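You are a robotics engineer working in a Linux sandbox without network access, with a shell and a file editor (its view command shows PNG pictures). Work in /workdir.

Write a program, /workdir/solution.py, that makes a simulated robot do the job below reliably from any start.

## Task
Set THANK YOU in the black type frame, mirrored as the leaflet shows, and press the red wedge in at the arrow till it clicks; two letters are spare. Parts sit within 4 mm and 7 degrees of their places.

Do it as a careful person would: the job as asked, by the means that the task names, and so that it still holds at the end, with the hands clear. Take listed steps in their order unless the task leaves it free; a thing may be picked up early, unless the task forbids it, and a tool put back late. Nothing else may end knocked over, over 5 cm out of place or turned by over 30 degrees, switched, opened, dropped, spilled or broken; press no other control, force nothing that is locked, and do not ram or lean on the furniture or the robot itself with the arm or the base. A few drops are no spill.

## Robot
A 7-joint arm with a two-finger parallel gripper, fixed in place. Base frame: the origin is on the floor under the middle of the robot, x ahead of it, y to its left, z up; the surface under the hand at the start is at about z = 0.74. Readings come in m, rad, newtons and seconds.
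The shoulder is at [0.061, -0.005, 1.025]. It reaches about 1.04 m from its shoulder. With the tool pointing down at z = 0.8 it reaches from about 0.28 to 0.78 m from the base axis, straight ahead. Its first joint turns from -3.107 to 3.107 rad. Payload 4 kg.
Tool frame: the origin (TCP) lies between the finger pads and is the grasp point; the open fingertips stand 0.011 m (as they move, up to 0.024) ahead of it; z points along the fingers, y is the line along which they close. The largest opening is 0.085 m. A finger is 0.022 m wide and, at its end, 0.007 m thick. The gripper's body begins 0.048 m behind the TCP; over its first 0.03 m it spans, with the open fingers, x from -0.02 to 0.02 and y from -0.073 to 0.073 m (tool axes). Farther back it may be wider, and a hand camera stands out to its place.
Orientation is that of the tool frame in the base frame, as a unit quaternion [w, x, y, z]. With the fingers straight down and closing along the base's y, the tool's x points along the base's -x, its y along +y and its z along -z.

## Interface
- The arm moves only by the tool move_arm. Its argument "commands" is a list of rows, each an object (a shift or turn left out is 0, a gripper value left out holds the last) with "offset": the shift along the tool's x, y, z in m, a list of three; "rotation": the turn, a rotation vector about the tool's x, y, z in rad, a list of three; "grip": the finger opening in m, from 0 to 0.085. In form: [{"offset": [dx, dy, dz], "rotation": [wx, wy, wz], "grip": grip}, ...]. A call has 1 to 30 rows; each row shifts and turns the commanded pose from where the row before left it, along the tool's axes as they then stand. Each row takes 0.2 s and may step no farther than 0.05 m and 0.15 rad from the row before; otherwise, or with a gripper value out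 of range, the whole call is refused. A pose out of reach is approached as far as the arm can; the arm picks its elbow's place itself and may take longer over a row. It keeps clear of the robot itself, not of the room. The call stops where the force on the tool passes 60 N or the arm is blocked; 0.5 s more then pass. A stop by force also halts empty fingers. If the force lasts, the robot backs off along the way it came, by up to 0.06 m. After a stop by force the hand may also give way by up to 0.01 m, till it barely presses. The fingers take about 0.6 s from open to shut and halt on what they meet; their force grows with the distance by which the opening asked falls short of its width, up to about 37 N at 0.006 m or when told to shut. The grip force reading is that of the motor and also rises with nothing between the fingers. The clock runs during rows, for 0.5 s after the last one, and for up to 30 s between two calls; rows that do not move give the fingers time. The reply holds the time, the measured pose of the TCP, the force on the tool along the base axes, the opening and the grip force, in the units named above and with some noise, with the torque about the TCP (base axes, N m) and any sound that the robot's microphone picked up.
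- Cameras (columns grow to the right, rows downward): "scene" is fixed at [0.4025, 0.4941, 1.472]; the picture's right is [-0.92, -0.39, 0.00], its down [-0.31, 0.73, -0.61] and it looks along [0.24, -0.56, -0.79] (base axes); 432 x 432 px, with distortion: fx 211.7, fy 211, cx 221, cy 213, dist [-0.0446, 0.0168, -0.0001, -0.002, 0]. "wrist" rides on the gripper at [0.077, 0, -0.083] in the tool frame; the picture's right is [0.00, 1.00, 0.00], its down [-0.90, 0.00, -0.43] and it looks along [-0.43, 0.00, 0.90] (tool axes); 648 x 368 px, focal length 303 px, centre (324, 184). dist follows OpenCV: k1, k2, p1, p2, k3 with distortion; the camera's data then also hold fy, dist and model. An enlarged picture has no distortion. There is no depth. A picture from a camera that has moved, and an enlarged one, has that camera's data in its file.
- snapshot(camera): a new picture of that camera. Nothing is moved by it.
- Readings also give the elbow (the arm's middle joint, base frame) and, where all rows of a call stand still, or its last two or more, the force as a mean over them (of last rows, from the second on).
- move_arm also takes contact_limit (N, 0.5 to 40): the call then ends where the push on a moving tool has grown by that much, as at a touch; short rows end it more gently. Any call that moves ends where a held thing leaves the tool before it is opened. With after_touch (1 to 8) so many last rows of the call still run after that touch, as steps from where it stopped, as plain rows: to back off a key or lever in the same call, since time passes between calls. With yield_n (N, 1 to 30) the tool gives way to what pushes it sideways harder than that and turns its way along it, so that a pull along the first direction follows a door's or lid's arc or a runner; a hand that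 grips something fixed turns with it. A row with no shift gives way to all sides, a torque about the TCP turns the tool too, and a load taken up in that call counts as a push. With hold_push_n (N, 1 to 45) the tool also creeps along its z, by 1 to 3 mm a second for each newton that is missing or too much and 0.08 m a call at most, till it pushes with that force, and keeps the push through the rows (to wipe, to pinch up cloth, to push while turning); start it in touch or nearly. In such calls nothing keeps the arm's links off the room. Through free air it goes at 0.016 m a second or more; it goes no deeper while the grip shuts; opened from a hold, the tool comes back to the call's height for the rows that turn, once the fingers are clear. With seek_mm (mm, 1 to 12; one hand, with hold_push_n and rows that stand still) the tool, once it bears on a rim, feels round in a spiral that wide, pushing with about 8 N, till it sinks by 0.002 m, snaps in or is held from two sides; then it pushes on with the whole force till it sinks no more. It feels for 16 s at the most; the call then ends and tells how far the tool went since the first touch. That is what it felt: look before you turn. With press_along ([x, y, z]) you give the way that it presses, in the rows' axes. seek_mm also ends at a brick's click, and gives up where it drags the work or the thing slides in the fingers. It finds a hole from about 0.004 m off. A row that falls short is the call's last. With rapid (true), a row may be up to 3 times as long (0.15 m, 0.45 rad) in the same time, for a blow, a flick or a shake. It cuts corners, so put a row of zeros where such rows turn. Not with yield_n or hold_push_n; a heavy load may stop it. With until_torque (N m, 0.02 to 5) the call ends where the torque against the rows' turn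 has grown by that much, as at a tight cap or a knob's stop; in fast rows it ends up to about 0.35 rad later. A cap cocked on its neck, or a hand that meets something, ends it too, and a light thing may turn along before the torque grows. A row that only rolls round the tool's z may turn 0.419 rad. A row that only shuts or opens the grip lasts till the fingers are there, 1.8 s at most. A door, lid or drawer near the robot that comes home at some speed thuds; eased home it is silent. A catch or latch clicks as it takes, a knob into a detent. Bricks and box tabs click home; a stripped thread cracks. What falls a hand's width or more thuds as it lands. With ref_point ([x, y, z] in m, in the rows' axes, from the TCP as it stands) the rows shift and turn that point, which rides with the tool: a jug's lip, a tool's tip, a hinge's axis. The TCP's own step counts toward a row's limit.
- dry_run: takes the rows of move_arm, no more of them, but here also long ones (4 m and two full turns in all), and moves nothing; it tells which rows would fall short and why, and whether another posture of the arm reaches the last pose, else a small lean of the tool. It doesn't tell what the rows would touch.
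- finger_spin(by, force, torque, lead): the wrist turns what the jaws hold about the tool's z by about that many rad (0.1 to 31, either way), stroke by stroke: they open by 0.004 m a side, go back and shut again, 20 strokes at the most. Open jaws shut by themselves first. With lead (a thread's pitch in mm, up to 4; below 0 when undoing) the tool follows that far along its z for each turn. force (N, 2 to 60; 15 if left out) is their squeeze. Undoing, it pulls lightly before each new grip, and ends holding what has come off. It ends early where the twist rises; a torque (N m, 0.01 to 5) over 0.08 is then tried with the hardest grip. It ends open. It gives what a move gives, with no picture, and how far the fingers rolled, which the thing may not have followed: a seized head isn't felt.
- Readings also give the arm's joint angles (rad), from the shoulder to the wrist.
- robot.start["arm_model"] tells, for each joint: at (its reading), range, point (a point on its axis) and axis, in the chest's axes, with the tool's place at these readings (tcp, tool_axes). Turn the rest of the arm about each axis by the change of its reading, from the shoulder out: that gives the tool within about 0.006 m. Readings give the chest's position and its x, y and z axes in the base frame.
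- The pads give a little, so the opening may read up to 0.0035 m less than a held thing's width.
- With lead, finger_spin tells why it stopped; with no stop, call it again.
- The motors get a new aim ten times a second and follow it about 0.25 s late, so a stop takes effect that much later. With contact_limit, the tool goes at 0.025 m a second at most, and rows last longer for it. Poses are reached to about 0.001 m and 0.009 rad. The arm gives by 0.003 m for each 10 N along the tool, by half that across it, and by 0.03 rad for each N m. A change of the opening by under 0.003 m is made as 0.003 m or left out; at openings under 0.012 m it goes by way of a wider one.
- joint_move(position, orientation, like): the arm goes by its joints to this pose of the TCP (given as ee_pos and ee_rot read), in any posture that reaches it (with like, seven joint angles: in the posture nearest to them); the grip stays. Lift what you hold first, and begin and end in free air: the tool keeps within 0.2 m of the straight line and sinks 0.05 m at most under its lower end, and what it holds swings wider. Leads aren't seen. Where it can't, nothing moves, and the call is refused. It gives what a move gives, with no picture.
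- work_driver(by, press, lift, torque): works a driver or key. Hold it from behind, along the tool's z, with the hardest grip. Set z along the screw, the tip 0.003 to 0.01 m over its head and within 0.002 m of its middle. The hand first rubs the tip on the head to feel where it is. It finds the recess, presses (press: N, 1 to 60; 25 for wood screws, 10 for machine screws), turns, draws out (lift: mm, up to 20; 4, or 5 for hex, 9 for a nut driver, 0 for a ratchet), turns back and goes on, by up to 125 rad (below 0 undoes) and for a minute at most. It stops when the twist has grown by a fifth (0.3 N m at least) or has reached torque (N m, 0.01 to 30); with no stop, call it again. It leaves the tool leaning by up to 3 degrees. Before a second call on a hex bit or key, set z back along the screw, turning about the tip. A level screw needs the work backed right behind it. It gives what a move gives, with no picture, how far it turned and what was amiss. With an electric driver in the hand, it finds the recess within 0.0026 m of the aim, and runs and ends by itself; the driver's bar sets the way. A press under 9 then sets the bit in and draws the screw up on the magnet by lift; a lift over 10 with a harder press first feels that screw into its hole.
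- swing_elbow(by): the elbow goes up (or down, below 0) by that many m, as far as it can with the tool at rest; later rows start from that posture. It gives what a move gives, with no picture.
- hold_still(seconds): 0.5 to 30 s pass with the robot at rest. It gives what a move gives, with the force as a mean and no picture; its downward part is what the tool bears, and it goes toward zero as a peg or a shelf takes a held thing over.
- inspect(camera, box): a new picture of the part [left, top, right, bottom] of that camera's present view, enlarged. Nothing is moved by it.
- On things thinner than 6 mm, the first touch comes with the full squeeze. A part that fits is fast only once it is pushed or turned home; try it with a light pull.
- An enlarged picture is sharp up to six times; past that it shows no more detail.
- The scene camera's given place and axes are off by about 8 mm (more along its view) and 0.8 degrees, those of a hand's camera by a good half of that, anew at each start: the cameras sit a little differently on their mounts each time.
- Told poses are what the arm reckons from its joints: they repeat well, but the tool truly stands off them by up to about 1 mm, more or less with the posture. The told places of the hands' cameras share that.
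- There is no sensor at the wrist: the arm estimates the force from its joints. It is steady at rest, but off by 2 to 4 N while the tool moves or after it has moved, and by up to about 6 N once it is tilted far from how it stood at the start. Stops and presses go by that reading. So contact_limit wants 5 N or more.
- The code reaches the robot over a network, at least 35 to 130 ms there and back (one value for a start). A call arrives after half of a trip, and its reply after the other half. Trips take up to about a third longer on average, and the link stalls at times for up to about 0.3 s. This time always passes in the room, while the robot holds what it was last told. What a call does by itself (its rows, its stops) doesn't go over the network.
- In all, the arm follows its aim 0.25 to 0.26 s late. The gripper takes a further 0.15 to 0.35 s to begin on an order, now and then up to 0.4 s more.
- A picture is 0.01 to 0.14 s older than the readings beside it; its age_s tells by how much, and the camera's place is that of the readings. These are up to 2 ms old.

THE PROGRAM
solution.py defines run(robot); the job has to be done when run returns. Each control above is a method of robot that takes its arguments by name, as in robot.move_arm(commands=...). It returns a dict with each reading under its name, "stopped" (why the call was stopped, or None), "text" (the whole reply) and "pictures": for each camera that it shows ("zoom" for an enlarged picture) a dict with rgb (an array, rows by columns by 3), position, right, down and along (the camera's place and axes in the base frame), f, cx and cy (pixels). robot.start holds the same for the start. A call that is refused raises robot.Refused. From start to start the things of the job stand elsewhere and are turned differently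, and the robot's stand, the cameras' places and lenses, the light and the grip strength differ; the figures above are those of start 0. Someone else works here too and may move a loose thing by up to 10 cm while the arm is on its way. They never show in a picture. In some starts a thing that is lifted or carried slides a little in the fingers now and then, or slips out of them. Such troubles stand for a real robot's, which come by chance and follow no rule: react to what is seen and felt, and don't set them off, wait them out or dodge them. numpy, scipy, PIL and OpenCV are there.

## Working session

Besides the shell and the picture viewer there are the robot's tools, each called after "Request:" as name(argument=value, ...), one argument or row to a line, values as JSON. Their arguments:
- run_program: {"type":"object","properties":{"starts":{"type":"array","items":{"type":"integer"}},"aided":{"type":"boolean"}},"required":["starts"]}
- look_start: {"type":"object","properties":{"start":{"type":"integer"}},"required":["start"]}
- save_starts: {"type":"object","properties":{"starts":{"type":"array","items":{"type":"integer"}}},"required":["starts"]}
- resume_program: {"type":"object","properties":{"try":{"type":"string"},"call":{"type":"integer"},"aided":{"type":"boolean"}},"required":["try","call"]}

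Start 0 reads:
time: 0.0
ee_pos: [0.454, -0.0716, 1.0552]
ee_rot: [0.0, 0.0, 1.0, 0.0]
wrist_force: [0.0, 0.0, 0.0]
torque: [0.0, 0.0, 0.0]
finger_gap: 0.0851
grasp_force: 0.1
joint angles: [0.178, 0.232, 0.463, 1.583, -0.105, 1.351, -2.845]
elbow: [0.1589, 0.0121, 1.4341]
chest position: [-0.0, -0.0001, 1.0247]
chest axes: [[1.0, 0.0004, 0.0], [-0.0004, 1.0, 0.0], [0.0, 0.0, 1.0]]
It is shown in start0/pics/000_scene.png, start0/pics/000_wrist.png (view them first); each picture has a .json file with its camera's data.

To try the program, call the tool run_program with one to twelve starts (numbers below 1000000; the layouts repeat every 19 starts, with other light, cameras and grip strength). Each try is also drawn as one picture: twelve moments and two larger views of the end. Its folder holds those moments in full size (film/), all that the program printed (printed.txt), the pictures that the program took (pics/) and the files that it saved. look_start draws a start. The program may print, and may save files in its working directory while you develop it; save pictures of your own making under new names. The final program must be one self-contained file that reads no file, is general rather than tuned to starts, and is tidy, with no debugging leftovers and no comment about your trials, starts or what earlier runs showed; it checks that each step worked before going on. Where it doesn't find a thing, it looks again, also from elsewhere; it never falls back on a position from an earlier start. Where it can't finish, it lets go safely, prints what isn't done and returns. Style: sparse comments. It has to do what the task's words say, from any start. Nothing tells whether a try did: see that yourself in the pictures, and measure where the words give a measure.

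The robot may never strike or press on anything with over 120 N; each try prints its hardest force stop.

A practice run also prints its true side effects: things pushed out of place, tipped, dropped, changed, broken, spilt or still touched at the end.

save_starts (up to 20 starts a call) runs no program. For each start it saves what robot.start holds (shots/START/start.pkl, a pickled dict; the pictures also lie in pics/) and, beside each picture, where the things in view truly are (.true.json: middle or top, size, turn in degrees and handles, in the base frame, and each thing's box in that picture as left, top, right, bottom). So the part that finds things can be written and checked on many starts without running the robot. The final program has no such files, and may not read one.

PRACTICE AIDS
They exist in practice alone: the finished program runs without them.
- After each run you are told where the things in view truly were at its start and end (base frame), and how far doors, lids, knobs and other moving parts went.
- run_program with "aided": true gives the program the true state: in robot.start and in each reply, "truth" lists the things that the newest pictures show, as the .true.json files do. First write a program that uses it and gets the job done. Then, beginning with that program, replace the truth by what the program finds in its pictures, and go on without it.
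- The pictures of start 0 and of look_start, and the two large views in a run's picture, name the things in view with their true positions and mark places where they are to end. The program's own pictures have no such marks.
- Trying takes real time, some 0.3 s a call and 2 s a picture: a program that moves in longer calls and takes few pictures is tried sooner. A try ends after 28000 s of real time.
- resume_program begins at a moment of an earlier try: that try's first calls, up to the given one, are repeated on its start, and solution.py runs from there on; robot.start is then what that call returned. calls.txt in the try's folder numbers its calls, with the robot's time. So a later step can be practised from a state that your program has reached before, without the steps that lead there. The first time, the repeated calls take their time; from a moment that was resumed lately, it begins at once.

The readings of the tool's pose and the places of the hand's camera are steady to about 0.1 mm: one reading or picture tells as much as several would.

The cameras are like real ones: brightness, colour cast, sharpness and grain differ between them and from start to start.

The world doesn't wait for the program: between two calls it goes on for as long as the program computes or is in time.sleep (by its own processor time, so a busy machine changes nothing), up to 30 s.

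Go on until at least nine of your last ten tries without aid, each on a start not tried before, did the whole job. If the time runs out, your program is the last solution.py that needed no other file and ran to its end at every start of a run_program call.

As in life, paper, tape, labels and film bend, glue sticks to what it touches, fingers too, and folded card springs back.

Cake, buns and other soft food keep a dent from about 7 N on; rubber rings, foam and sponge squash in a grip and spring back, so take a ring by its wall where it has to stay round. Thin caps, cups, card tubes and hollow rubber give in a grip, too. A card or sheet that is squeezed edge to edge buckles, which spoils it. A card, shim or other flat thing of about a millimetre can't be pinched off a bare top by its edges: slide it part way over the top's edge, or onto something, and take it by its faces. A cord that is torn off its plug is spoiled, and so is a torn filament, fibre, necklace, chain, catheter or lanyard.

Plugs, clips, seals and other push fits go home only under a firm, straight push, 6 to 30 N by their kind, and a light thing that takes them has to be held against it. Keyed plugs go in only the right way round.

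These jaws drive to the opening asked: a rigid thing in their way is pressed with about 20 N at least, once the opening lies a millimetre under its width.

```bash
cd /workdir; ls -laR . | head -50; cat start0/pics/*.json; nproc; python3 -c "import cv2, scipy, numpy; print(cv2.__version__, scipy.__version__, numpy.__version__)"; pip list 2>/dev/null | head -50
```

```text
.:
total 16
drwxr-xr-x  4 agent agent 4096 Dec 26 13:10 .
drwxr-xr-x 22 root  root  4096 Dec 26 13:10 ..
drwxr-xr-x  2 agent agent 4096 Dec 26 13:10 pics
drwxr-xr-x  3 agent agent 4096 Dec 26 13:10 start0

./pics:
total 8
drwxr-xr-x 2 agent agent 4096 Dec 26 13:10 .
drwxr-xr-x 4 agent agent 4096 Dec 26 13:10 ..

./start0:
total 12
drwxr-xr-x 3 agent agent 4096 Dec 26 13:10 .
drwxr-xr-x 4 agent agent 4096 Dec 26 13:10 ..
drwxr-xr-x 2 agent agent 4096 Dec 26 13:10 pics

./start0/pics:
total 604
drwxr-xr-x 2 agent agent   4096 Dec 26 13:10 .
drwxr-xr-x 3 agent agent   4096 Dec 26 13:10 ..
-rw-r--r-- 1 agent agent    276 Jan  1  1970 000_scene.json
-rw-r--r-- 1 agent agent 265262 Jan  1  1970 000_scene.png
-rw-r--r-- 1 agent agent    197 Jan  1  1970 000_wrist.json
-rw-r--r-- 1 agent agent 334929 Jan  1  1970 000_wrist.png
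{"position": [0.4025, 0.4941, 1.472], "right": [-0.9225, -0.386, 0.0], "down": [-0.3055, 0.7302, -0.6111], "along": [0.2359, -0.5638, -0.7915], "f": 211.7, "cx": 221.0, "cy": 213.0, "fy": 211.0, "dist": [-0.0446, 0.0168, -0.0001, -0.002, 0], "model": "radial", "age_s": 0.034}{"position": [0.377, -0.0706, 1.1389], "right": [0.0005, 1.0, -0.0004], "down": [0.9029, -0.0003, 0.4299], "along": [0.4299, -0.0005, -0.9029], "f": 302.7, "cx": 324.0, "cy": 184.0, "age_s": 0.018}2
4.12.0 1.16.1 2.3.5
```

View /workdir/start0/pics/000_scene.png

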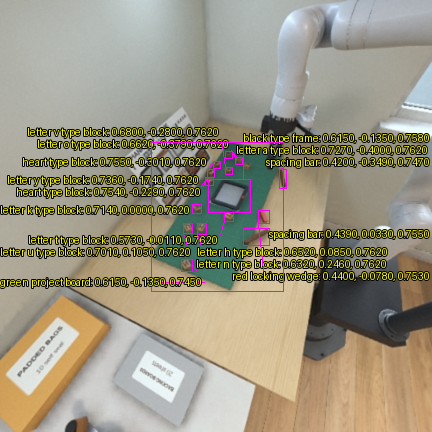

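View /workdir/start0/pics/000_wrist.png

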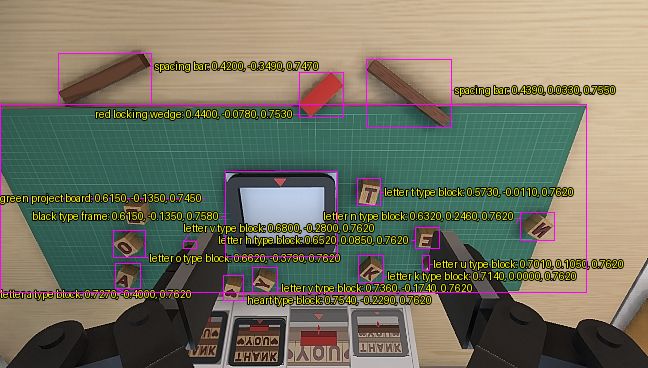

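Request:
save_starts(
  starts=[0,1,2,3,4,5,6,7,8,9,10,11,12,13,14,15,16,17,18],
)

```text
shots/0: start.pkl, pics/000_scene.true.json, pics/000_wrist.true.json
shots/1: start.pkl, pics/000_scene.true.json, pics/000_wrist.true.json
shots/2: start.pkl, pics/000_scene.true.json, pics/000_wrist.true.json
shots/3: start.pkl, pics/000_scene.true.json, pics/000_wrist.true.json
shots/4: start.pkl, pics/000_scene.true.json, pics/000_wrist.true.json
shots/5: start.pkl, pics/000_scene.true.json, pics/000_wrist.true.json
shots/6: start.pkl, pics/000_scene.true.json, pics/000_wrist.true.json
shots/7: start.pkl, pics/000_scene.true.json, pics/000_wrist.true.json
shots/8: start.pkl, pics/000_scene.true.json, pics/000_wrist.true.json
shots/9: start.pkl, pics/000_scene.true.json, pics/000_wrist.true.json
shots/10: start.pkl, pics/000_scene.true.json, pics/000_wrist.true.json
shots/11: start.pkl, pics/000_scene.true.json, pics/000_wrist.true.json
shots/12: start.pkl, pics/000_scene.true.json, pics/000_wrist.true.json
shots/13: start.pkl, pics/000_scene.true.json, pics/000_wrist.true.json
shots/14: start.pkl, pics/000_scene.true.json, pics/000_wrist.true.json
shots/15: start.pkl, pics/000_scene.true.json, pics/000_wrist.true.json
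shots/16: start.pkl, pics/000_scene.true.json, pics/000_wrist.true.json
shots/17: start.pkl, pics/000_scene.true.json, pics/000_wrist.true.json
shots/18: start.pkl, pics/000_scene.true.json, pics/000_wrist.true.json
```

```bash
cd /workdir; ls -R shots/0; cat shots/0/pics/000_wrist.true.json; echo; python3 -c "
import pickle
d=pickle.load(open('shots/0/start.pkl','rb'))
for k,v in d.items():
    if k=='pictures':
        for c,p in v.items(): print(c,{a:(b if a!='rgb' else b.shape) for a,b in p.items()})
    else: print(k,v)
"
```

```text
shots/0:
pics
start.pkl

shots/0/pics:
000_scene.json
000_scene.png
000_scene.true.json
000_wrist.json
000_wrist.png
000_wrist.true.json
{"time_s": 0.0, "things": [{"name": "letter t type block", "centre": [0.573, -0.011, 0.762], "size": [0.024, 0.03, 0.023], "yaw": 79.0, "tilt": 0, "foot_top_z": [0.75, 0.773], "box": [357, 178, 380, 205]}, {"name": "letter h type block", "centre": [0.652, 0.085, 0.762], "size": [0.024, 0.03, 0.023], "yaw": 177.0, "tilt": 0, "foot_top_z": [0.75, 0.773], "box": [415, 227, 439, 248]}, {"name": "letter a type block", "centre": [0.727, -0.4, 0.762], "size": [0.024, 0.03, 0.023], "yaw": 61.0, "tilt": 0, "foot_top_z": [0.75, 0.773], "box": [115, 263, 140, 288]}, {"name": "letter n type block", "centre": [0.632, 0.246, 0.762], "size": [0.024, 0.03, 0.023], "yaw": 58.0, "tilt": 0, "foot_top_z": [0.75, 0.773], "box": [520, 212, 554, 240]}, {"name": "letter k type block", "centre": [0.714, 0.0, 0.762], "size": [0.024, 0.03, 0.023], "yaw": -126.0, "tilt": 0, "foot_top_z": [0.75, 0.773], "box": [358, 255, 383, 282]}, {"name": "heart type block", "centre": [0.755, -0.301, 0.762], "size": [0.024, 0.03, 0.023], "yaw": 73.0, "tilt": 0, "foot_top_z": [0.75, 0.773]}, {"name": "letter y type block", "centre": [0.736, -0.174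, 0.762], "size": [0.024, 0.03, 0.023], "yaw": 148.0, "tilt": 0, "foot_top_z": [0.75, 0.773], "box": [252, 267, 277, 292]}, {"name": "letter o type block", "centre": [0.662, -0.379, 0.762], "size": [0.024, 0.03, 0.023], "yaw": 118.0, "tilt": 0, "foot_top_z": [0.75, 0.773], "box": [113, 230, 145, 257]}, {"name": "letter u type block", "centre": [0.701, 0.105, 0.762], "size": [0.024, 0.03, 0.023], "yaw": 55.0, "tilt": 0, "foot_top_z": [0.75, 0.773], "box": [422, 255, 429, 270]}, {"name": "heart type block", "centre": [0.754, -0.229, 0.762], "size": [0.024, 0.03, 0.023], "yaw": -108.0, "tilt": 0, "foot_top_z": [0.75, 0.773], "box": [223, 275, 243, 300]}, {"name": "spacing bar", "centre": [0.439, 0.033, 0.755], "size": [0.121, 0.014, 0.016], "yaw": 55.0, "tilt": 11, "foot_top_z": [0.74, 0.77], "box": [366, 59, 451, 127]}, {"name": "spacing bar", "centre": [0.42, -0.349, 0.747], "size": [0.121, 0.014, 0.016], "yaw": 111.0, "tilt": 90, "foot_top_z": [0.74, 0.754], "box": [58, 53, 151, 104]}, {"name": "red locking wedge", "centre": [0.44, -0.078, 0.753], "size": [0.056, 0.014, 0.022], "yaw": 131.0, "tilt": 78, "foot_top_z": [0.738, 0.767], "box": [299, 72, 343, 117]}, {"name": "black type frame", "centre": [0.615, -0.135, 0.758], "size": [0.158, 0.14, 0.016], "yaw": -90.0, "tilt": 0, "foot_top_z": [0.75, 0.766], "box": [225, 171, 337, 256]}, {"name": "green project board", "centre": [0.615, -0.135, 0.745], "size": [0.8, 0.32, 0.01], "yaw": -90.0, "tilt": 0, "foot_top_z": [0.74, 0.75], "box": [0, 104, 586, 292]}, {"name": "letter v type block", "centre": [0.68, -0.28, 0.762], "size": [0.024, 0.03, 0.023], "yaw": -85.0, "tilt": 0, "foot_top_z": [0.75, 0.773], "box": [183, 241, 196, 248]}]}
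stopped None
text time: 0.0
ee_pos: [0.454, -0.0716, 1.0552]
ee_rot: [0.0, 0.0, 1.0, 0.0]
wrist_force: [0.0, 0.0, 0.0]
torque: [0.0, 0.0, 0.0]
finger_gap: 0.0851
grasp_force: 0.1
joint angles: [0.178, 0.232, 0.463, 1.583, -0.105, 1.351, -2.845]
elbow: [0.1589, 0.0121, 1.4341]
chest position: [-0.0, -0.0001, 1.0247]
chest axes: [[1.0, 0.0004, 0.0], [-0.0004, 1.0, 0.0], [0.0, 0.0, 1.0]]
time 0.0
ee_pos [0.454, -0.0716, 1.0552]
ee_rot [0.0, 0.0, 1.0, 0.0]
wrist_force [0.0, 0.0, 0.0]
torque [0.0, 0.0, 0.0]
finger_gap 0.0851
grasp_force 0.1
joint angles [0.178, 0.232, 0.463, 1.583, -0.105, 1.351, -2.845]
elbow [0.1589, 0.0121, 1.4341]
chest position [-0.0, -0.0001, 1.0247]
chest axes [[1.0, 0.0004, 0.0], [-0.0004, 1.0, 0.0], [0.0, 0.0, 1.0]]
scene {'position': array([0.4025, 0.4941, 1.472 ]), 'right': array([-0.9225, -0.386 ,  0.    ]), 'down': array([-0.3055,  0.7302, -0.6111]), 'along': array([ 0.2359, -0.5638, -0.7915]), 'f': 211.7, 'cx': 221.0, 'cy': 213.0, 'fy': 211.0, 'dist': array([-0.0446,  0.0168, -0.0001, -0.002 ,  0.    ]), 'model': 'radial', 'age_s': 0.034, 'rgb': (432, 432, 3)}
wrist {'position': array([ 0.377 , -0.0706,  1.1389]), 'right': array([ 5.e-04,  1.e+00, -4.e-04]), 'down': array([ 9.029e-01, -3.000e-04,  4.299e-01]), 'along': array([ 4.299e-01, -5.000e-04, -9.029e-01]), 'f': 302.7, 'cx': 324.0, 'cy': 184.0, 'age_s': 0.018, 'rgb': (368, 648, 3)}
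arm_model {'at': [0.17785, 0.23178, 0.46321, 1.58301, -0.10542, 1.35176, -2.84419], 'range': [[-3.05433, 3.05433], [-2.19911, 2.19911], [-3.05433, 3.05433], [0.03491, 2.53073], [-3.05433, 3.05433], [-2.04204, 2.04204], [-3.05433, 3.05433]], 'point': [[0.06, 0.0, -0.1284], [0.0609, -0.0053, 0.0], [0.1096, -0.003, 0.2048], [0.1589, 0.0116, 0.4089], [0.3552, -0.0419, 0.3629], [0.4541, -0.072, 0.3398], [0.4541, -0.0718, 0.1724]], 'axis': [[0.0, 0.0, 1.0], [-0.177, 0.9842, 0.0], [-0.2261, -0.0407, -0.9732], [0.2696, 0.9575, -0.1026], [-0.9332, 0.2861, 0.2174], [0.2931, 0.9561, 0.0001], [0.0, -0.0001, 1.0]], 'slides': [False, False, False, False, False, False, False], 'tcp': [0.4541, -0.0718, 0.0303], 'tool_axes': [[-1.0, 0.0001, 0.0], [0.0001, 1.0, 0.0001], [0.0, 0.0001, -1.0]]}
```

```bash
cd /workdir; mkdir -p v; python3 -c "
import cv2,numpy as np
for j,rng in enumerate([range(0,6),range(6,12),range(12,18)]):
    ims=[cv2.imread(f'shots/{i}/pics/000_wrist.png') for i in rng]
    cv2.imwrite(f'v/w{j}.png',np.vstack([np.hstack(ims[k:k+2]) for k in (0,2,4)]))
"
```

```text
(no output)
```

View /workdir/v/w0.png

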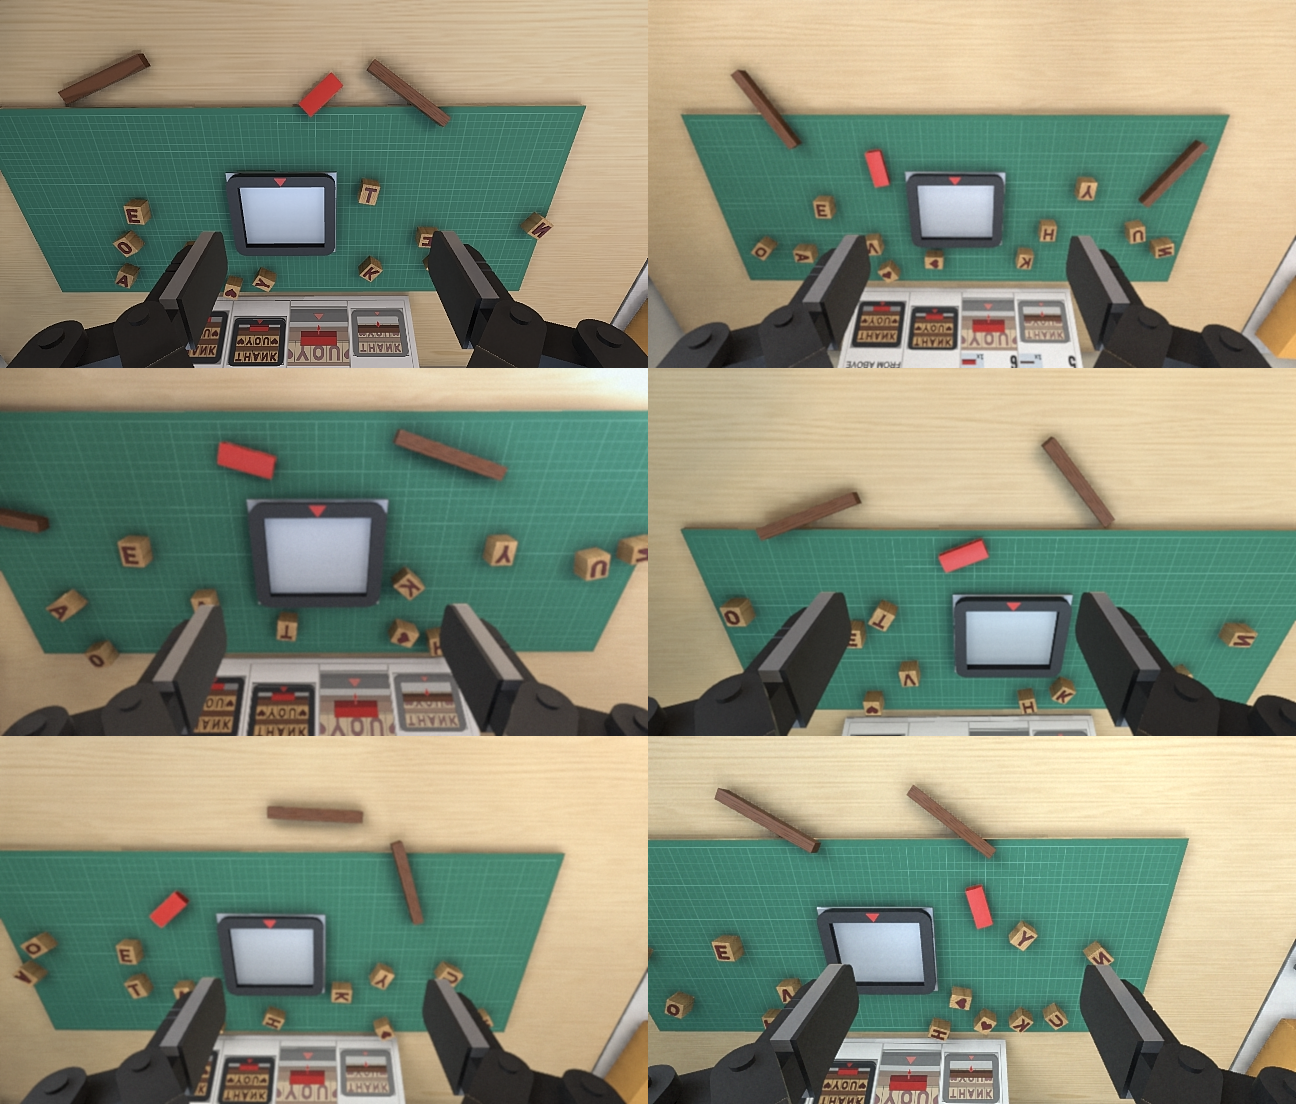

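View /workdir/v/w1.png

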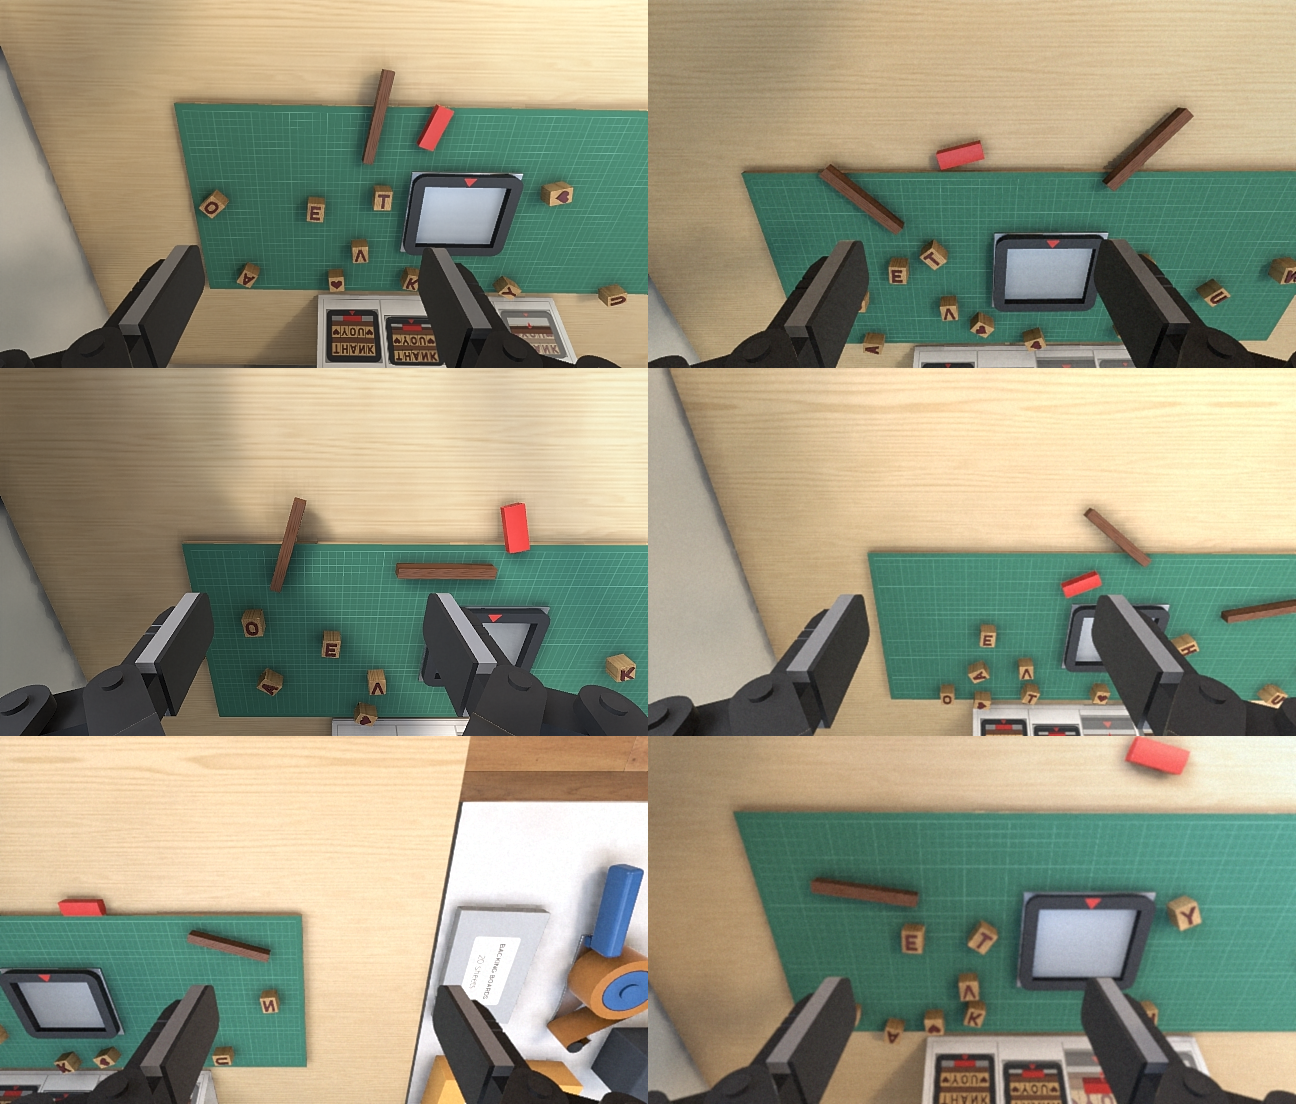

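View /workdir/v/w2.png

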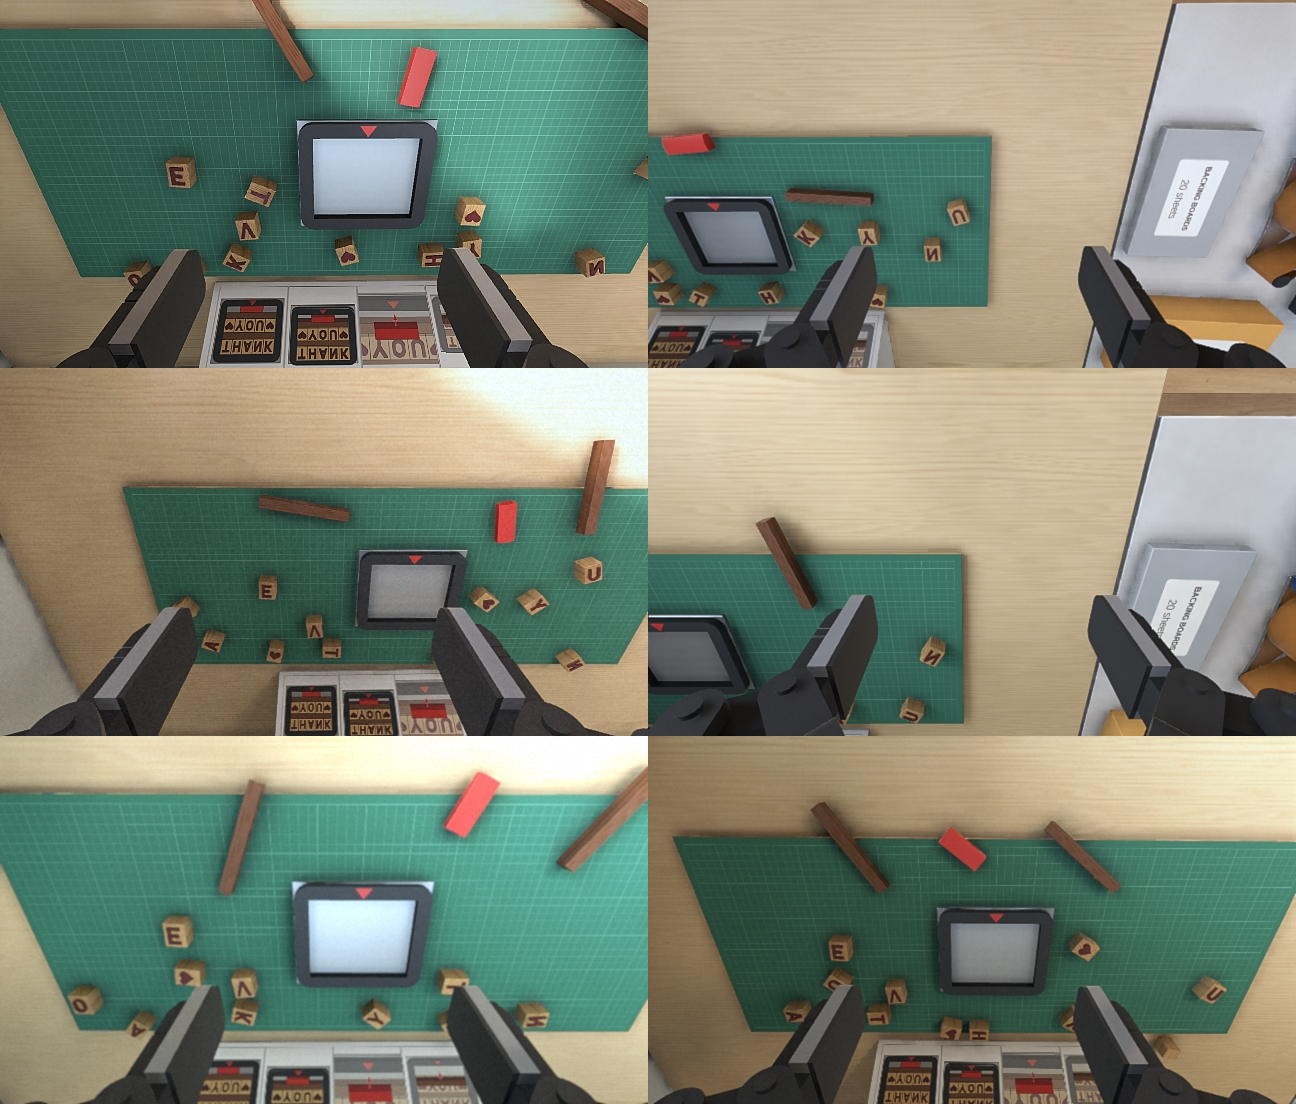

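```bash
cd /workdir; python3 -c "
import json,pickle
for i in range(19):
    T={}
    for c in ('scene','wrist'):
        for t in json.load(open(f'shots/{i}/pics/000_{c}.true.json'))['things']:
            T[(t['name'],tuple(t['centre']))]=t
    d=pickle.load(open(f'shots/{i}/start.pkl','rb'))
    print(i,d['ee_pos'],d['ee_rot'],d['chest position'],round(d['wrist']['f']),d['wrist'].get('dist'))
    s=''
    for (n,c),t in sorted(T.items()):
        n=n.replace('letter ','').replace(' type block','')
        if len(n)<6: s+=f' {n}({c[0]:.2f},{c[1]:.2f}'+(f',z{c[2]},t{t[\"tilt\"]}' if t['tilt'] or c[2]!=0.762 else '')+')'
        else: print('   ',n[:9],c,t['yaw'],t['tilt'],t['foot_top_z'])
    print('   ',s)
"
```

```text
Traceback (most recent call last):
  File "<string>", line 9, in <module>
    print(i,d['ee_pos'],d['ee_rot'],d['chest position'],round(d['wrist']['f']),d['wrist'].get('dist'))
                                                              ~^^^^^^^^^
KeyError: 'wrist'
```

```bash
cd /workdir; python3 -c "
import json,pickle
for i in range(19):
    T={}
    for c in ('scene','wrist'):
        for t in json.load(open(f'shots/{i}/pics/000_{c}.true.json'))['things']:
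            T[(t['name'],tuple(t['centre']))]=t
    d=pickle.load(open(f'shots/{i}/start.pkl','rb'))
    w=d['pictures']['wrist']
    print(i,d['ee_pos'],d['ee_rot'],d['chest position'],round(w['f']),w.get('dist'))
    s=''
    for (n,c),t in sorted(T.items()):
        n=n.replace('letter ','').replace(' type block','')
        if len(n)<6: s+=f' {n}({c[0]:.2f},{c[1]:.2f}'+(f',z{c[2]},t{t[\"tilt\"]}' if t['tilt'] or c[2]!=0.762 else '')+')'
        elif n[0]!='g': print('   ',n[:3],c,t['yaw'],t['tilt'],end='')
    print('\n   ',s)
"
```

```text
0 [0.454, -0.0716, 1.0552] [0.0, 0.0, 1.0, 0.0] [-0.0, -0.0001, 1.0247] 303 None
    bla (0.615, -0.135, 0.758) -90.0 0    red (0.44, -0.078, 0.753) 131.0 78    spa (0.42, -0.349, 0.747) 111.0 90    spa (0.439, 0.033, 0.755) 55.0 11
     heart(0.75,-0.23) heart(0.76,-0.30) a(0.73,-0.40) h(0.65,0.09) k(0.71,0.00) n(0.63,0.25) o(0.66,-0.38) t(0.57,-0.01) u(0.70,0.10) v(0.68,-0.28) y(0.74,-0.17)
1 [0.437, 0.0915, 1.0973] [0.001, 0.0, 1.0, 0.0] [-0.0001, -0.0001, 1.0246] 303 None
    bla (0.615, 0.065, 0.758) -90.0 0    red (0.537, -0.054, 0.757) 8.0 90    spa (0.449, -0.2, 0.757) 32.0 10    spa (0.547, 0.401, 0.758) 149.0 0
     heart(0.71,0.02) heart(0.74,-0.06) a(0.70,-0.20) e(0.60,-0.15) h(0.65,0.22) k(0.71,0.18) n(0.69,0.42) o(0.69,-0.27) t(0.70,-0.13) u(0.65,0.37) y(0.57,0.27)
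2 [0.5285, -0.1254, 1.0006] [0.0, 0.001, 1.0, -0.001] [-0.0, 0.0001, 1.0247] 303 None
    bla (0.615, -0.135, 0.758) -90.0 0    red (0.502, -0.208, 0.757) -106.0 90    spa (0.497, 0.003, 0.758) -108.0 0    spa (0.559, -0.507, 0.758) 77.0 0
     heart(0.73,-0.02) a(0.68,-0.46) e(0.60,-0.35) h(0.74,0.03) k(0.65,-0.02) n(0.60,0.24) o(0.77,-0.44) t(0.72,-0.18) u(0.62,0.20) v(0.68,-0.28) y(0.60,0.08)
3 [0.3902, -0.2439, 1.0057] [0.0, -0.001, 1.0, -0.001] [0.0001, 0.0, 1.0246] 303 None
    bla (0.615, -0.185, 0.758) -90.0 0    red (0.485, -0.249, 0.757) 113.0 90    spa (0.4, -0.119, 0.748) 43.0 0    spa (0.437, -0.426, 0.754) -70.0 13
     heart(0.60,-0.04) heart(0.74,-0.39) e(0.60,-0.40) h(0.74,-0.15) k(0.72,-0.10) n(0.61,0.13) o(0.57,-0.55) t(0.57,-0.36) u(0.69,0.07) v(0.68,-0.33) y(0.71,-0.01)
4 [0.4505, 0.0919, 1.0626] [0.0, -0.001, 1.0, 0.0] [0.0, 0.0, 1.0249] 303 None
    bla (0.615, 0.015, 0.758) -90.0 0    red (0.536, -0.128, 0.757) 130.0 90    spa (0.408, 0.08, 0.748) -92.0 0    spa (0.497, 0.206, 0.758) -159.0 0
     heart(0.75,-0.10) heart(0.76,0.20) a(0.65,-0.37) h(0.73,0.01) k(0.68,0.12) n(0.74,0.36) o(0.59,-0.33) t(0.67,-0.20) u(0.64,0.29) v(0.68,-0.13) y(0.65,0.18)
5 [0.4572, -0.0522, 1.0494] [0.001, -0.001, 1.0, -0.001] [-0.0, -0.0002, 1.0248] 303 None
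    bla (0.615, -0.185, 0.758) -90.0 0    red (0.543, -0.043, 0.757) 16.0 90    spa (0.434, -0.295, 0.754) 60.0 10    spa (0.436, -0.075, 0.755) -127.0 10
     heart(0.69,-0.07) heart(0.74,-0.03) a(0.61,-0.54) h(0.76,-0.11) k(0.74,0.02) n(0.62,0.13) o(0.71,-0.51) t(0.74,-0.37) u(0.73,0.08) y(0.58,0.02)
6 [0.4573, -0.2935, 1.0659] [0.0, -0.001, 1.0, 0.0] [0.0, -0.0001, 1.0248] 303 None
    bla (0.615, -0.085, 0.758) -90.0 0    red (0.481, -0.144, 0.757) -19.0 90    spa (0.47, -0.221, 0.758) 172.0 0    spa (0.544, 0.259, 0.758) -1.0 0
     heart(0.57,0.05) heart(0.74,-0.27) a(0.73,-0.41) e(0.60,-0.30) h(0.75,-0.07) k(0.74,-0.14) n(0.64,0.28) o(0.60,-0.45) t(0.58,-0.20) u(0.77,0.21) v(0.68,-0.23) y(0.75,0.02)
7 [0.3763, -0.2921, 1.0227] [0.0, 0.0, 1.0, 0.001] [0.0, 0.0002, 1.0247] 303 None
    bla (0.615, -0.185, 0.758) -90.0 0    red (0.434, -0.308, 0.747) -76.0 90    spa (0.425, -0.085, 0.754) -41.0 7    spa (0.491, -0.433, 0.758) -136.0 0
     heart(0.72,-0.28) heart(0.75,-0.19) a(0.76,-0.46) e(0.60,-0.40) h(0.73,-0.04) k(0.65,-0.03) n(0.61,0.16) o(0.66,-0.47) t(0.58,-0.35) u(0.65,0.07) y(0.60,-0.05)
8 [0.377, -0.264, 1.0005] [0.001, 0.0, 1.0, 0.0] [0.0001, 0.0001, 1.0249] 303 None
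    bla (0.615, -0.035, 0.758) -90.0 0    red (0.432, -0.034, 0.752) -164.0 90    spa (0.456, -0.305, 0.758) 163.0 0    spa (0.488, -0.109, 0.758) -90.0 0
     heart(0.74,-0.02) heart(0.75,-0.19) a(0.68,-0.34) e(0.60,-0.25) h(0.75,0.10) k(0.65,0.18) n(0.63,0.28) o(0.57,-0.35) t(0.77,0.06) u(0.70,0.32) v(0.68,-0.18) y(0.73,0.18)
9 [0.3275, -0.3232, 1.0792] [0.0, -0.001, 1.0, 0.0] [-0.0001, 0.0001, 1.0249] 303 None
    red (0.506, -0.157, 0.757) -64.0 90    spa (0.428, -0.115, 0.754) 52.0 8    spa (0.554, 0.146, 0.758) -78.0 0
     heart(0.74,-0.09) heart(0.76,-0.31) a(0.69,-0.31) e(0.60,-0.30) h(0.62,0.04) k(0.76,-0.01) n(0.68,0.29) o(0.75,-0.37) t(0.74,-0.22) u(0.74,0.24) y(0.74,0.11)
10 [0.3499, 0.2982, 1.0709] [0.0, -0.002, 1.0, 0.0] [-0.0001, 0.0001, 1.0248] 303 None
    red (0.444, -0.053, 0.747) -90.0 90    spa (0.475, -0.37, 0.758) -65.0 0    spa (0.502, 0.156, 0.758) -107.0 0
     heart(0.73,-0.10) heart(0.74,-0.01) a(0.71,-0.43) h(0.74,0.05) k(0.75,-0.17) n(0.60,0.21) o(0.71,-0.51) t(0.60,-0.28) u(0.73,0.12) y(0.67,0.07)
11 [0.4936, -0.2285, 1.0175] [0.001, 0.0, 1.0, 0.001] [0.0001, -0.0, 1.0249] 303 None
    bla (0.615, -0.085, 0.758) -90.0 0    red (0.401, -0.039, 0.747) 77.0 90    spa (0.543, 0.273, 0.758) 92.0 0    spa (0.544, -0.351, 0.758) -99.0 0
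     heart(0.72,-0.03) heart(0.74,-0.28) a(0.76,-0.34) e(0.60,-0.30) h(0.73,0.02) k(0.73,-0.22) n(0.63,0.24) o(0.73,-0.40) t(0.60,-0.21) u(0.58,0.27) v(0.68,-0.23) y(0.57,0.03)
12 [0.5364, -0.0861, 1.0137] [0.0, 0.0, 1.0, 0.0] [0.0001, -0.0001, 1.0249] 303 None
    bla (0.615, -0.035, 0.758) -90.0 0    red (0.501, 0.013, 0.757) -11.0 90    spa (0.436, 0.199, 0.754) 64.0 12    spa (0.45, -0.131, 0.757) -148.0 10
     heart(0.66,0.10) heart(0.72,-0.05) a(0.75,-0.27) h(0.73,0.06) k(0.73,-0.20) n(0.74,0.28) o(0.76,-0.34) t(0.63,-0.16) u(0.60,0.31) v(0.68,-0.18) y(0.71,0.11)
13 [0.4184, 0.1904, 1.0579] [0.0, -0.001, 1.0, -0.001] [-0.0, 0.0001, 1.0247] 303 None
    red (0.462, -0.192, 0.757) 95.0 90    spa (0.543, -0.018, 0.758) 86.0 0    spa (0.55, -0.512, 0.758) 124.0 0
     heart(0.73,-0.33) heart(0.74,0.03) a(0.75,-0.54) h(0.73,-0.16) k(0.60,-0.06) n(0.64,0.13) o(0.75,-0.47) t(0.73,-0.28) u(0.57,0.17) y(0.60,0.03)
14 [0.4276, -0.1696, 1.0781] [0.001, -0.001, 1.0, -0.001] [0.0, 0.0, 1.0248] 303 None
    bla (0.615, -0.035, 0.758) -90.0 0    red (0.501, 0.085, 0.757) -168.0 90    spa (0.454, 0.19, 0.758) 2.0 10    spa (0.481, -0.191, 0.758) -99.0 0
     heart(0.63,0.08) heart(0.73,-0.25) a(0.71,-0.35) e(0.60,-0.25) h(0.76,0.12) k(0.75,0.04) n(0.75,0.26) o(0.65,-0.38) t(0.73,-0.15) u(0.57,0.23) y(0.63,0.16)
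15 [0.3646, 0.2802, 0.9975] [0.0, 0.0, 1.0, 0.0] [0.0002, -0.0001, 1.0248] 303 None
    pac (0.55, 0.555, 0.749) -2.0 0    red (0.534, -0.276, 0.757) 179.0 90    spa (0.441, -0.334, 0.755) 124.0 11    spa (0.467, 0.055, 0.758) 12.0 0
     heart(0.68,-0.35) heart(0.69,-0.02) a(0.67,-0.45) h(0.75,-0.12) k(0.73,0.07) n(0.60,0.22) o(0.75,-0.46) t(0.74,-0.28) u(0.73,0.18) y(0.75,0.00)
16 [0.5152, -0.1734, 0.9988] [0.0, -0.001, 1.0, 0.0] [-0.0001, -0.0001, 1.0249] 303 None
    bla (0.615, -0.135, 0.758) -90.0 0    red (0.465, -0.034, 0.757) 155.0 90    spa (0.476, 0.111, 0.758) 148.0 0    spa (0.5, -0.265, 0.758) 158.0 0
     heart(0.66,-0.35) heart(0.75,0.05) a(0.75,-0.43) h(0.75,-0.00) k(0.73,-0.28) n(0.73,0.10) o(0.71,-0.49) t(0.68,-0.01) u(0.59,0.24) v(0.68,-0.28) y(0.73,-0.11)
17 [0.4689, -0.0694, 1.0448] [0.0, -0.001, 1.0, 0.0] [-0.0, -0.0001, 1.0248] 303 None
    bla (0.615, -0.035, 0.758) -90.0 0    red (0.466, -0.079, 0.757) 51.0 90    spa (0.468, -0.213, 0.758) -147.0 0    spa (0.476, 0.07, 0.758) 51.0 0
     heart(0.60,0.09) heart(0.75,-0.10) a(0.72,-0.34) e(0.60,-0.25) h(0.76,-0.05) k(0.76,0.15) n(0.80,0.27,z0.755,t90) o(0.66,-0.26) t(0.72,-0.21) u(0.67,0.29) y(0.73,0.09)
18 [0.4494, 0.3053, 1.0498] [0.0, -0.001, 1.0, 0.0] [0.0, -0.0002, 1.0248] 303 None
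    pac (0.55, 0.605, 0.749) -2.0 0    red (0.424, -0.094, 0.747) -75.0 90    spa (0.467, 0.084, 0.758) -72.0 0    spa (0.503, -0.246, 0.758) -32.0 0
     heart(0.60,-0.20) heart(0.75,-0.10) a(0.71,-0.41) h(0.72,0.00) k(0.75,0.08) n(0.58,0.27) o(0.71,-0.36) t(0.65,-0.30) u(0.75,0.18) y(0.58,0.10)
```

```bash
cd /workdir; cat > solution.py <<'EOF'
import numpy as np, cv2
from scipy.spatial.transform import Rotation as Rot

def q2R(q): return Rot.from_quat([q[1],q[2],q[3],q[0]]).as_matrix()
DOWN=np.diag([-1.,1,-1])
class A:
    def __init__(s,r):
        s.r=r; s.p=np.array(r.start['ee_pos']); s.R=q2R(r.start['ee_rot'])
    def go(s,p,R,grip=None,**k):
        p=np.array(p,float)
        rv=Rot.from_matrix(s.R.T@R).as_rotvec()
        n=int(max(1,np.ceil(np.linalg.norm(p-s.p)/0.04),np.ceil(np.linalg.norm(rv)/0.14)))
        rows=[];Rc=s.R
        for i in range(n):
            row={'offset':list(Rc.T@(p-s.p)/n),'rotation':list(rv/n)}
            if grip is not None: row['grip']=grip
            rows.append(row);Rc=Rc@Rot.from_rotvec(rv/n).as_matrix()
        o=s.r.move_arm(commands=rows,**k)
        s.p=p;s.R=R
        print(o['text'], list(o['pictures']))
        return o
def run(robot):
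    a=A(robot)
    print(robot.start.keys())
    R=Rot.from_rotvec([0,-0.7,0]).as_matrix()@DOWN
    a.go([0.66,-0.135,0.98],R)
    o=robot.snapshot(camera='wrist')
    print(o.keys(), o['text'])
    for box in ([150,0,330,130],[320,0,500,130],[150,110,330,240],[320,110,500,240]):
        o=robot.inspect(camera='wrist',box=box)
        print({k:(v if k!='rgb' else v.shape) for k,v in o['pictures']['zoom'].items()},o['text'])
    o=robot.inspect(camera='scene',box=[110,90,220,220])
EOF
```

```text
(no output)
```

Request:
run_program(
  starts=[0],
  aided=true,
)

```text
start 0: the program ran to its end; ended at 2 s after 7 calls; force stops 0; side effects: none; picture: runs/002_start0/film.png
truly, at the start (base frame, m): letter t type block middle [0.573, -0.011, 0.762], turned 79.0 degrees; letter h type block middle [0.652, 0.085, 0.762], turned 177.0 degrees; letter a type block middle [0.727, -0.4, 0.762], turned 61.0 degrees; letter n type block middle [0.632, 0.246, 0.762], turned 58.0 degrees; letter k type block middle [0.714, 0.0, 0.762], turned -126.0 degrees; heart type block middle [0.755, -0.301, 0.762], turned 73.0 degrees; letter y type block middle [0.736, -0.174, 0.762], turned 148.0 degrees; letter o type block middle [0.662, -0.379, 0.762], turned 118.0 degrees; letter u type block middle [0.701, 0.105, 0.762], turned 55.0 degrees; heart type block middle [0.754, -0.229, 0.762], turned -108.0 degrees; spacing bar middle [0.439, 0.033, 0.755], turned 55.0 degrees; spacing bar middle [0.42, -0.349, 0.747], turned 111.0 degrees; red locking wedge middle [0.44, -0.078, 0.753], turned 131.0 degrees; black type frame middle [0.615, -0.135, 0.758], turned -90.0 degrees; green project board middle [0.615, -0.135, 0.745], turned -90.0 degrees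; letter v type block middle [0.68, -0.28, 0.762], turned -85.0 degrees
truly, at the end (base frame, m): letter t type block middle [0.573, -0.011, 0.762], turned 79.0 degrees; letter h type block middle [0.652, 0.085, 0.762], turned 177.0 degrees; letter a type block middle [0.727, -0.4, 0.762], turned 61.0 degrees; letter n type block middle [0.632, 0.246, 0.762], turned 58.0 degrees; letter k type block middle [0.714, 0.0, 0.762], turned -126.0 degrees; heart type block middle [0.755, -0.301, 0.762], turned 73.0 degrees; letter y type block middle [0.736, -0.174, 0.762], turned 148.0 degrees; letter o type block middle [0.662, -0.379, 0.762], turned 118.0 degrees; letter u type block middle [0.701, 0.105, 0.762], turned 55.0 degrees; heart type block middle [0.754, -0.229, 0.762], turned -108.0 degrees; spacing bar middle [0.439, 0.033, 0.755], turned 55.0 degrees; spacing bar middle [0.42, -0.349, 0.747], turned 111.0 degrees; red locking wedge middle [0.44, -0.078, 0.753], turned 131.0 degrees; black type frame middle [0.615, -0.135, 0.758], turned -90.0 degrees; green project board middle [0.615, -0.135, 0.745], turned -90.0 degrees; letter v type block middle [0.68, -0.28, 0.762], turned -85.0 degrees
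dict_keys(['stopped', 'text', 'time', 'ee_pos', 'ee_rot', 'wrist_force', 'torque', 'finger_gap', 'grasp_force', 'joint angles', 'elbow', 'chest position', 'chest axes', 'truth', 'pictures', 'arm_model'])
time: 1.9
ee_pos: [0.6597, -0.1348, 0.9797]
ee_rot: [0.34, 0.001, 0.94, 0.0]
wrist_force: [-0.7, 0.3, -1.8]
torque: [0.15, 0.03, -0.09]
finger_gap: 0.0851
grasp_force: 0.0
joint angles: [-0.234, 0.424, 0.127, 1.801, -0.833, 0.358, -2.101]
elbow: [0.228, -0.0459, 1.4082]
joints allow a turn about the tool's z of: [1.222, -6.283]
chest position: [-0.0, -0.0001, 1.0247]
chest axes: [[1.0, -0.0001, 0.0], [0.0001, 1.0, 0.0], [0.0, 0.0, 1.0]] []
dict_keys(['stopped', 'text', 'taken', 'truth', 'pictures']) taken
{'position': array([ 0.5472, -0.1338,  0.9949]), 'right': array([ 2.9e-03,  1.0e+00, -7.0e-04]), 'down': array([ 4.167e-01, -5.000e-04,  9.091e-01]), 'along': array([ 0.909 , -0.0029, -0.4167]), 'f': 857.0, 'cx': 561.8, 'cy': 520.9, 'age_s': 0.037, 'rgb': (368, 648, 3)} 2.83 times; it has an f, cx and cy of its own
{'position': array([ 0.5471, -0.134 ,  0.995 ]), 'right': array([ 3.1e-03,  1.0e+00, -5.0e-04]), 'down': array([ 4.160e-01, -9.000e-04,  9.093e-01]), 'along': array([ 0.9093, -0.003 , -0.416 ]), 'f': 857.0, 'cx': 80.6, 'cy': 520.9, 'age_s': 0.04, 'rgb': (368, 648, 3)} 2.83 times; it has an f, cx and cy of its own
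{'position': array([ 0.5472, -0.1338,  0.995 ]), 'right': array([ 2.9e-03,  1.0e+00, -2.0e-04]), 'down': array([ 0.4157, -0.001 ,  0.9095]), 'along': array([ 0.9095, -0.0028, -0.4157]), 'f': 857.0, 'cx': 561.8, 'cy': 209.5, 'age_s': 0.034, 'rgb': (368, 648, 3)} 2.83 times; it has an f, cx and cy of its own
{'position': array([ 0.5472, -0.1338,  0.995 ]), 'right': array([ 3.e-03,  1.e+00, -2.e-04]), 'down': array([ 0.4155, -0.0011,  0.9096]), 'along': array([ 0.9096, -0.0029, -0.4155]), 'f': 857.0, 'cx': 80.6, 'cy': 209.5, 'age_s': 0.037, 'rgb': (368, 648, 3)} 2.83 times; it has an f, cx and cy of its own
```

```bash
cd /workdir; ls -R runs/002_start0; cat runs/002_start0/calls.txt | cut -c1-300; python3 -c "
import cv2,numpy as np,glob
fs=sorted(glob.glob('runs/002_start0/pics/*.png'));print(fs)
ims=[cv2.imread(f) for f in fs]
print([i.shape for i in ims])
ims=[i for i in ims if i.shape[1]==648][-5:]
ims.append(ims[0]*0)
cv2.imwrite('v/a.png',np.vstack([np.hstack(ims[k:k+2]) for k in (0,2,4)]))
"
```

```text
runs/002_start0:
calls.txt
film
film.png
pics
printed.txt
solution.py

runs/002_start0/film:
00_0s.png
01_0s.png
02_0s.png
03_0s.png
04_0s.png
05_0s.png
06_2s.png
07_2s.png
08_2s.png
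09_2s.png
10_2s.png
11_2s.png

runs/002_start0/pics:
000_scene.json
000_scene.png
000_wrist.json
000_wrist.png
002_wrist.json
002_wrist.png
003_zoom.json
003_zoom.png
004_zoom.json
004_zoom.png
005_zoom.json
005_zoom.png
006_zoom.json
006_zoom.png
007_zoom.json
007_zoom.png
1 1.9 s move_arm
2 1.9 s snapshot
3 2.0 s inspect
4 2.0 s inspect
5 2.1 s inspect
6 2.2 s inspect
7 2.2 s inspect
['runs/002_start0/pics/000_scene.png', 'runs/002_start0/pics/000_wrist.png', 'runs/002_start0/pics/002_wrist.png', 'runs/002_start0/pics/003_zoom.png', 'runs/002_start0/pics/004_zoom.png', 'runs/002_start0/pics/005_zoom.png', 'runs/002_start0/pics/006_zoom.png', 'runs/002_start0/pics/007_zoom.png']
[(432, 432, 3), (368, 648, 3), (368, 648, 3), (368, 648, 3), (368, 648, 3), (368, 648, 3), (368, 648, 3), (432, 432, 3)]
```

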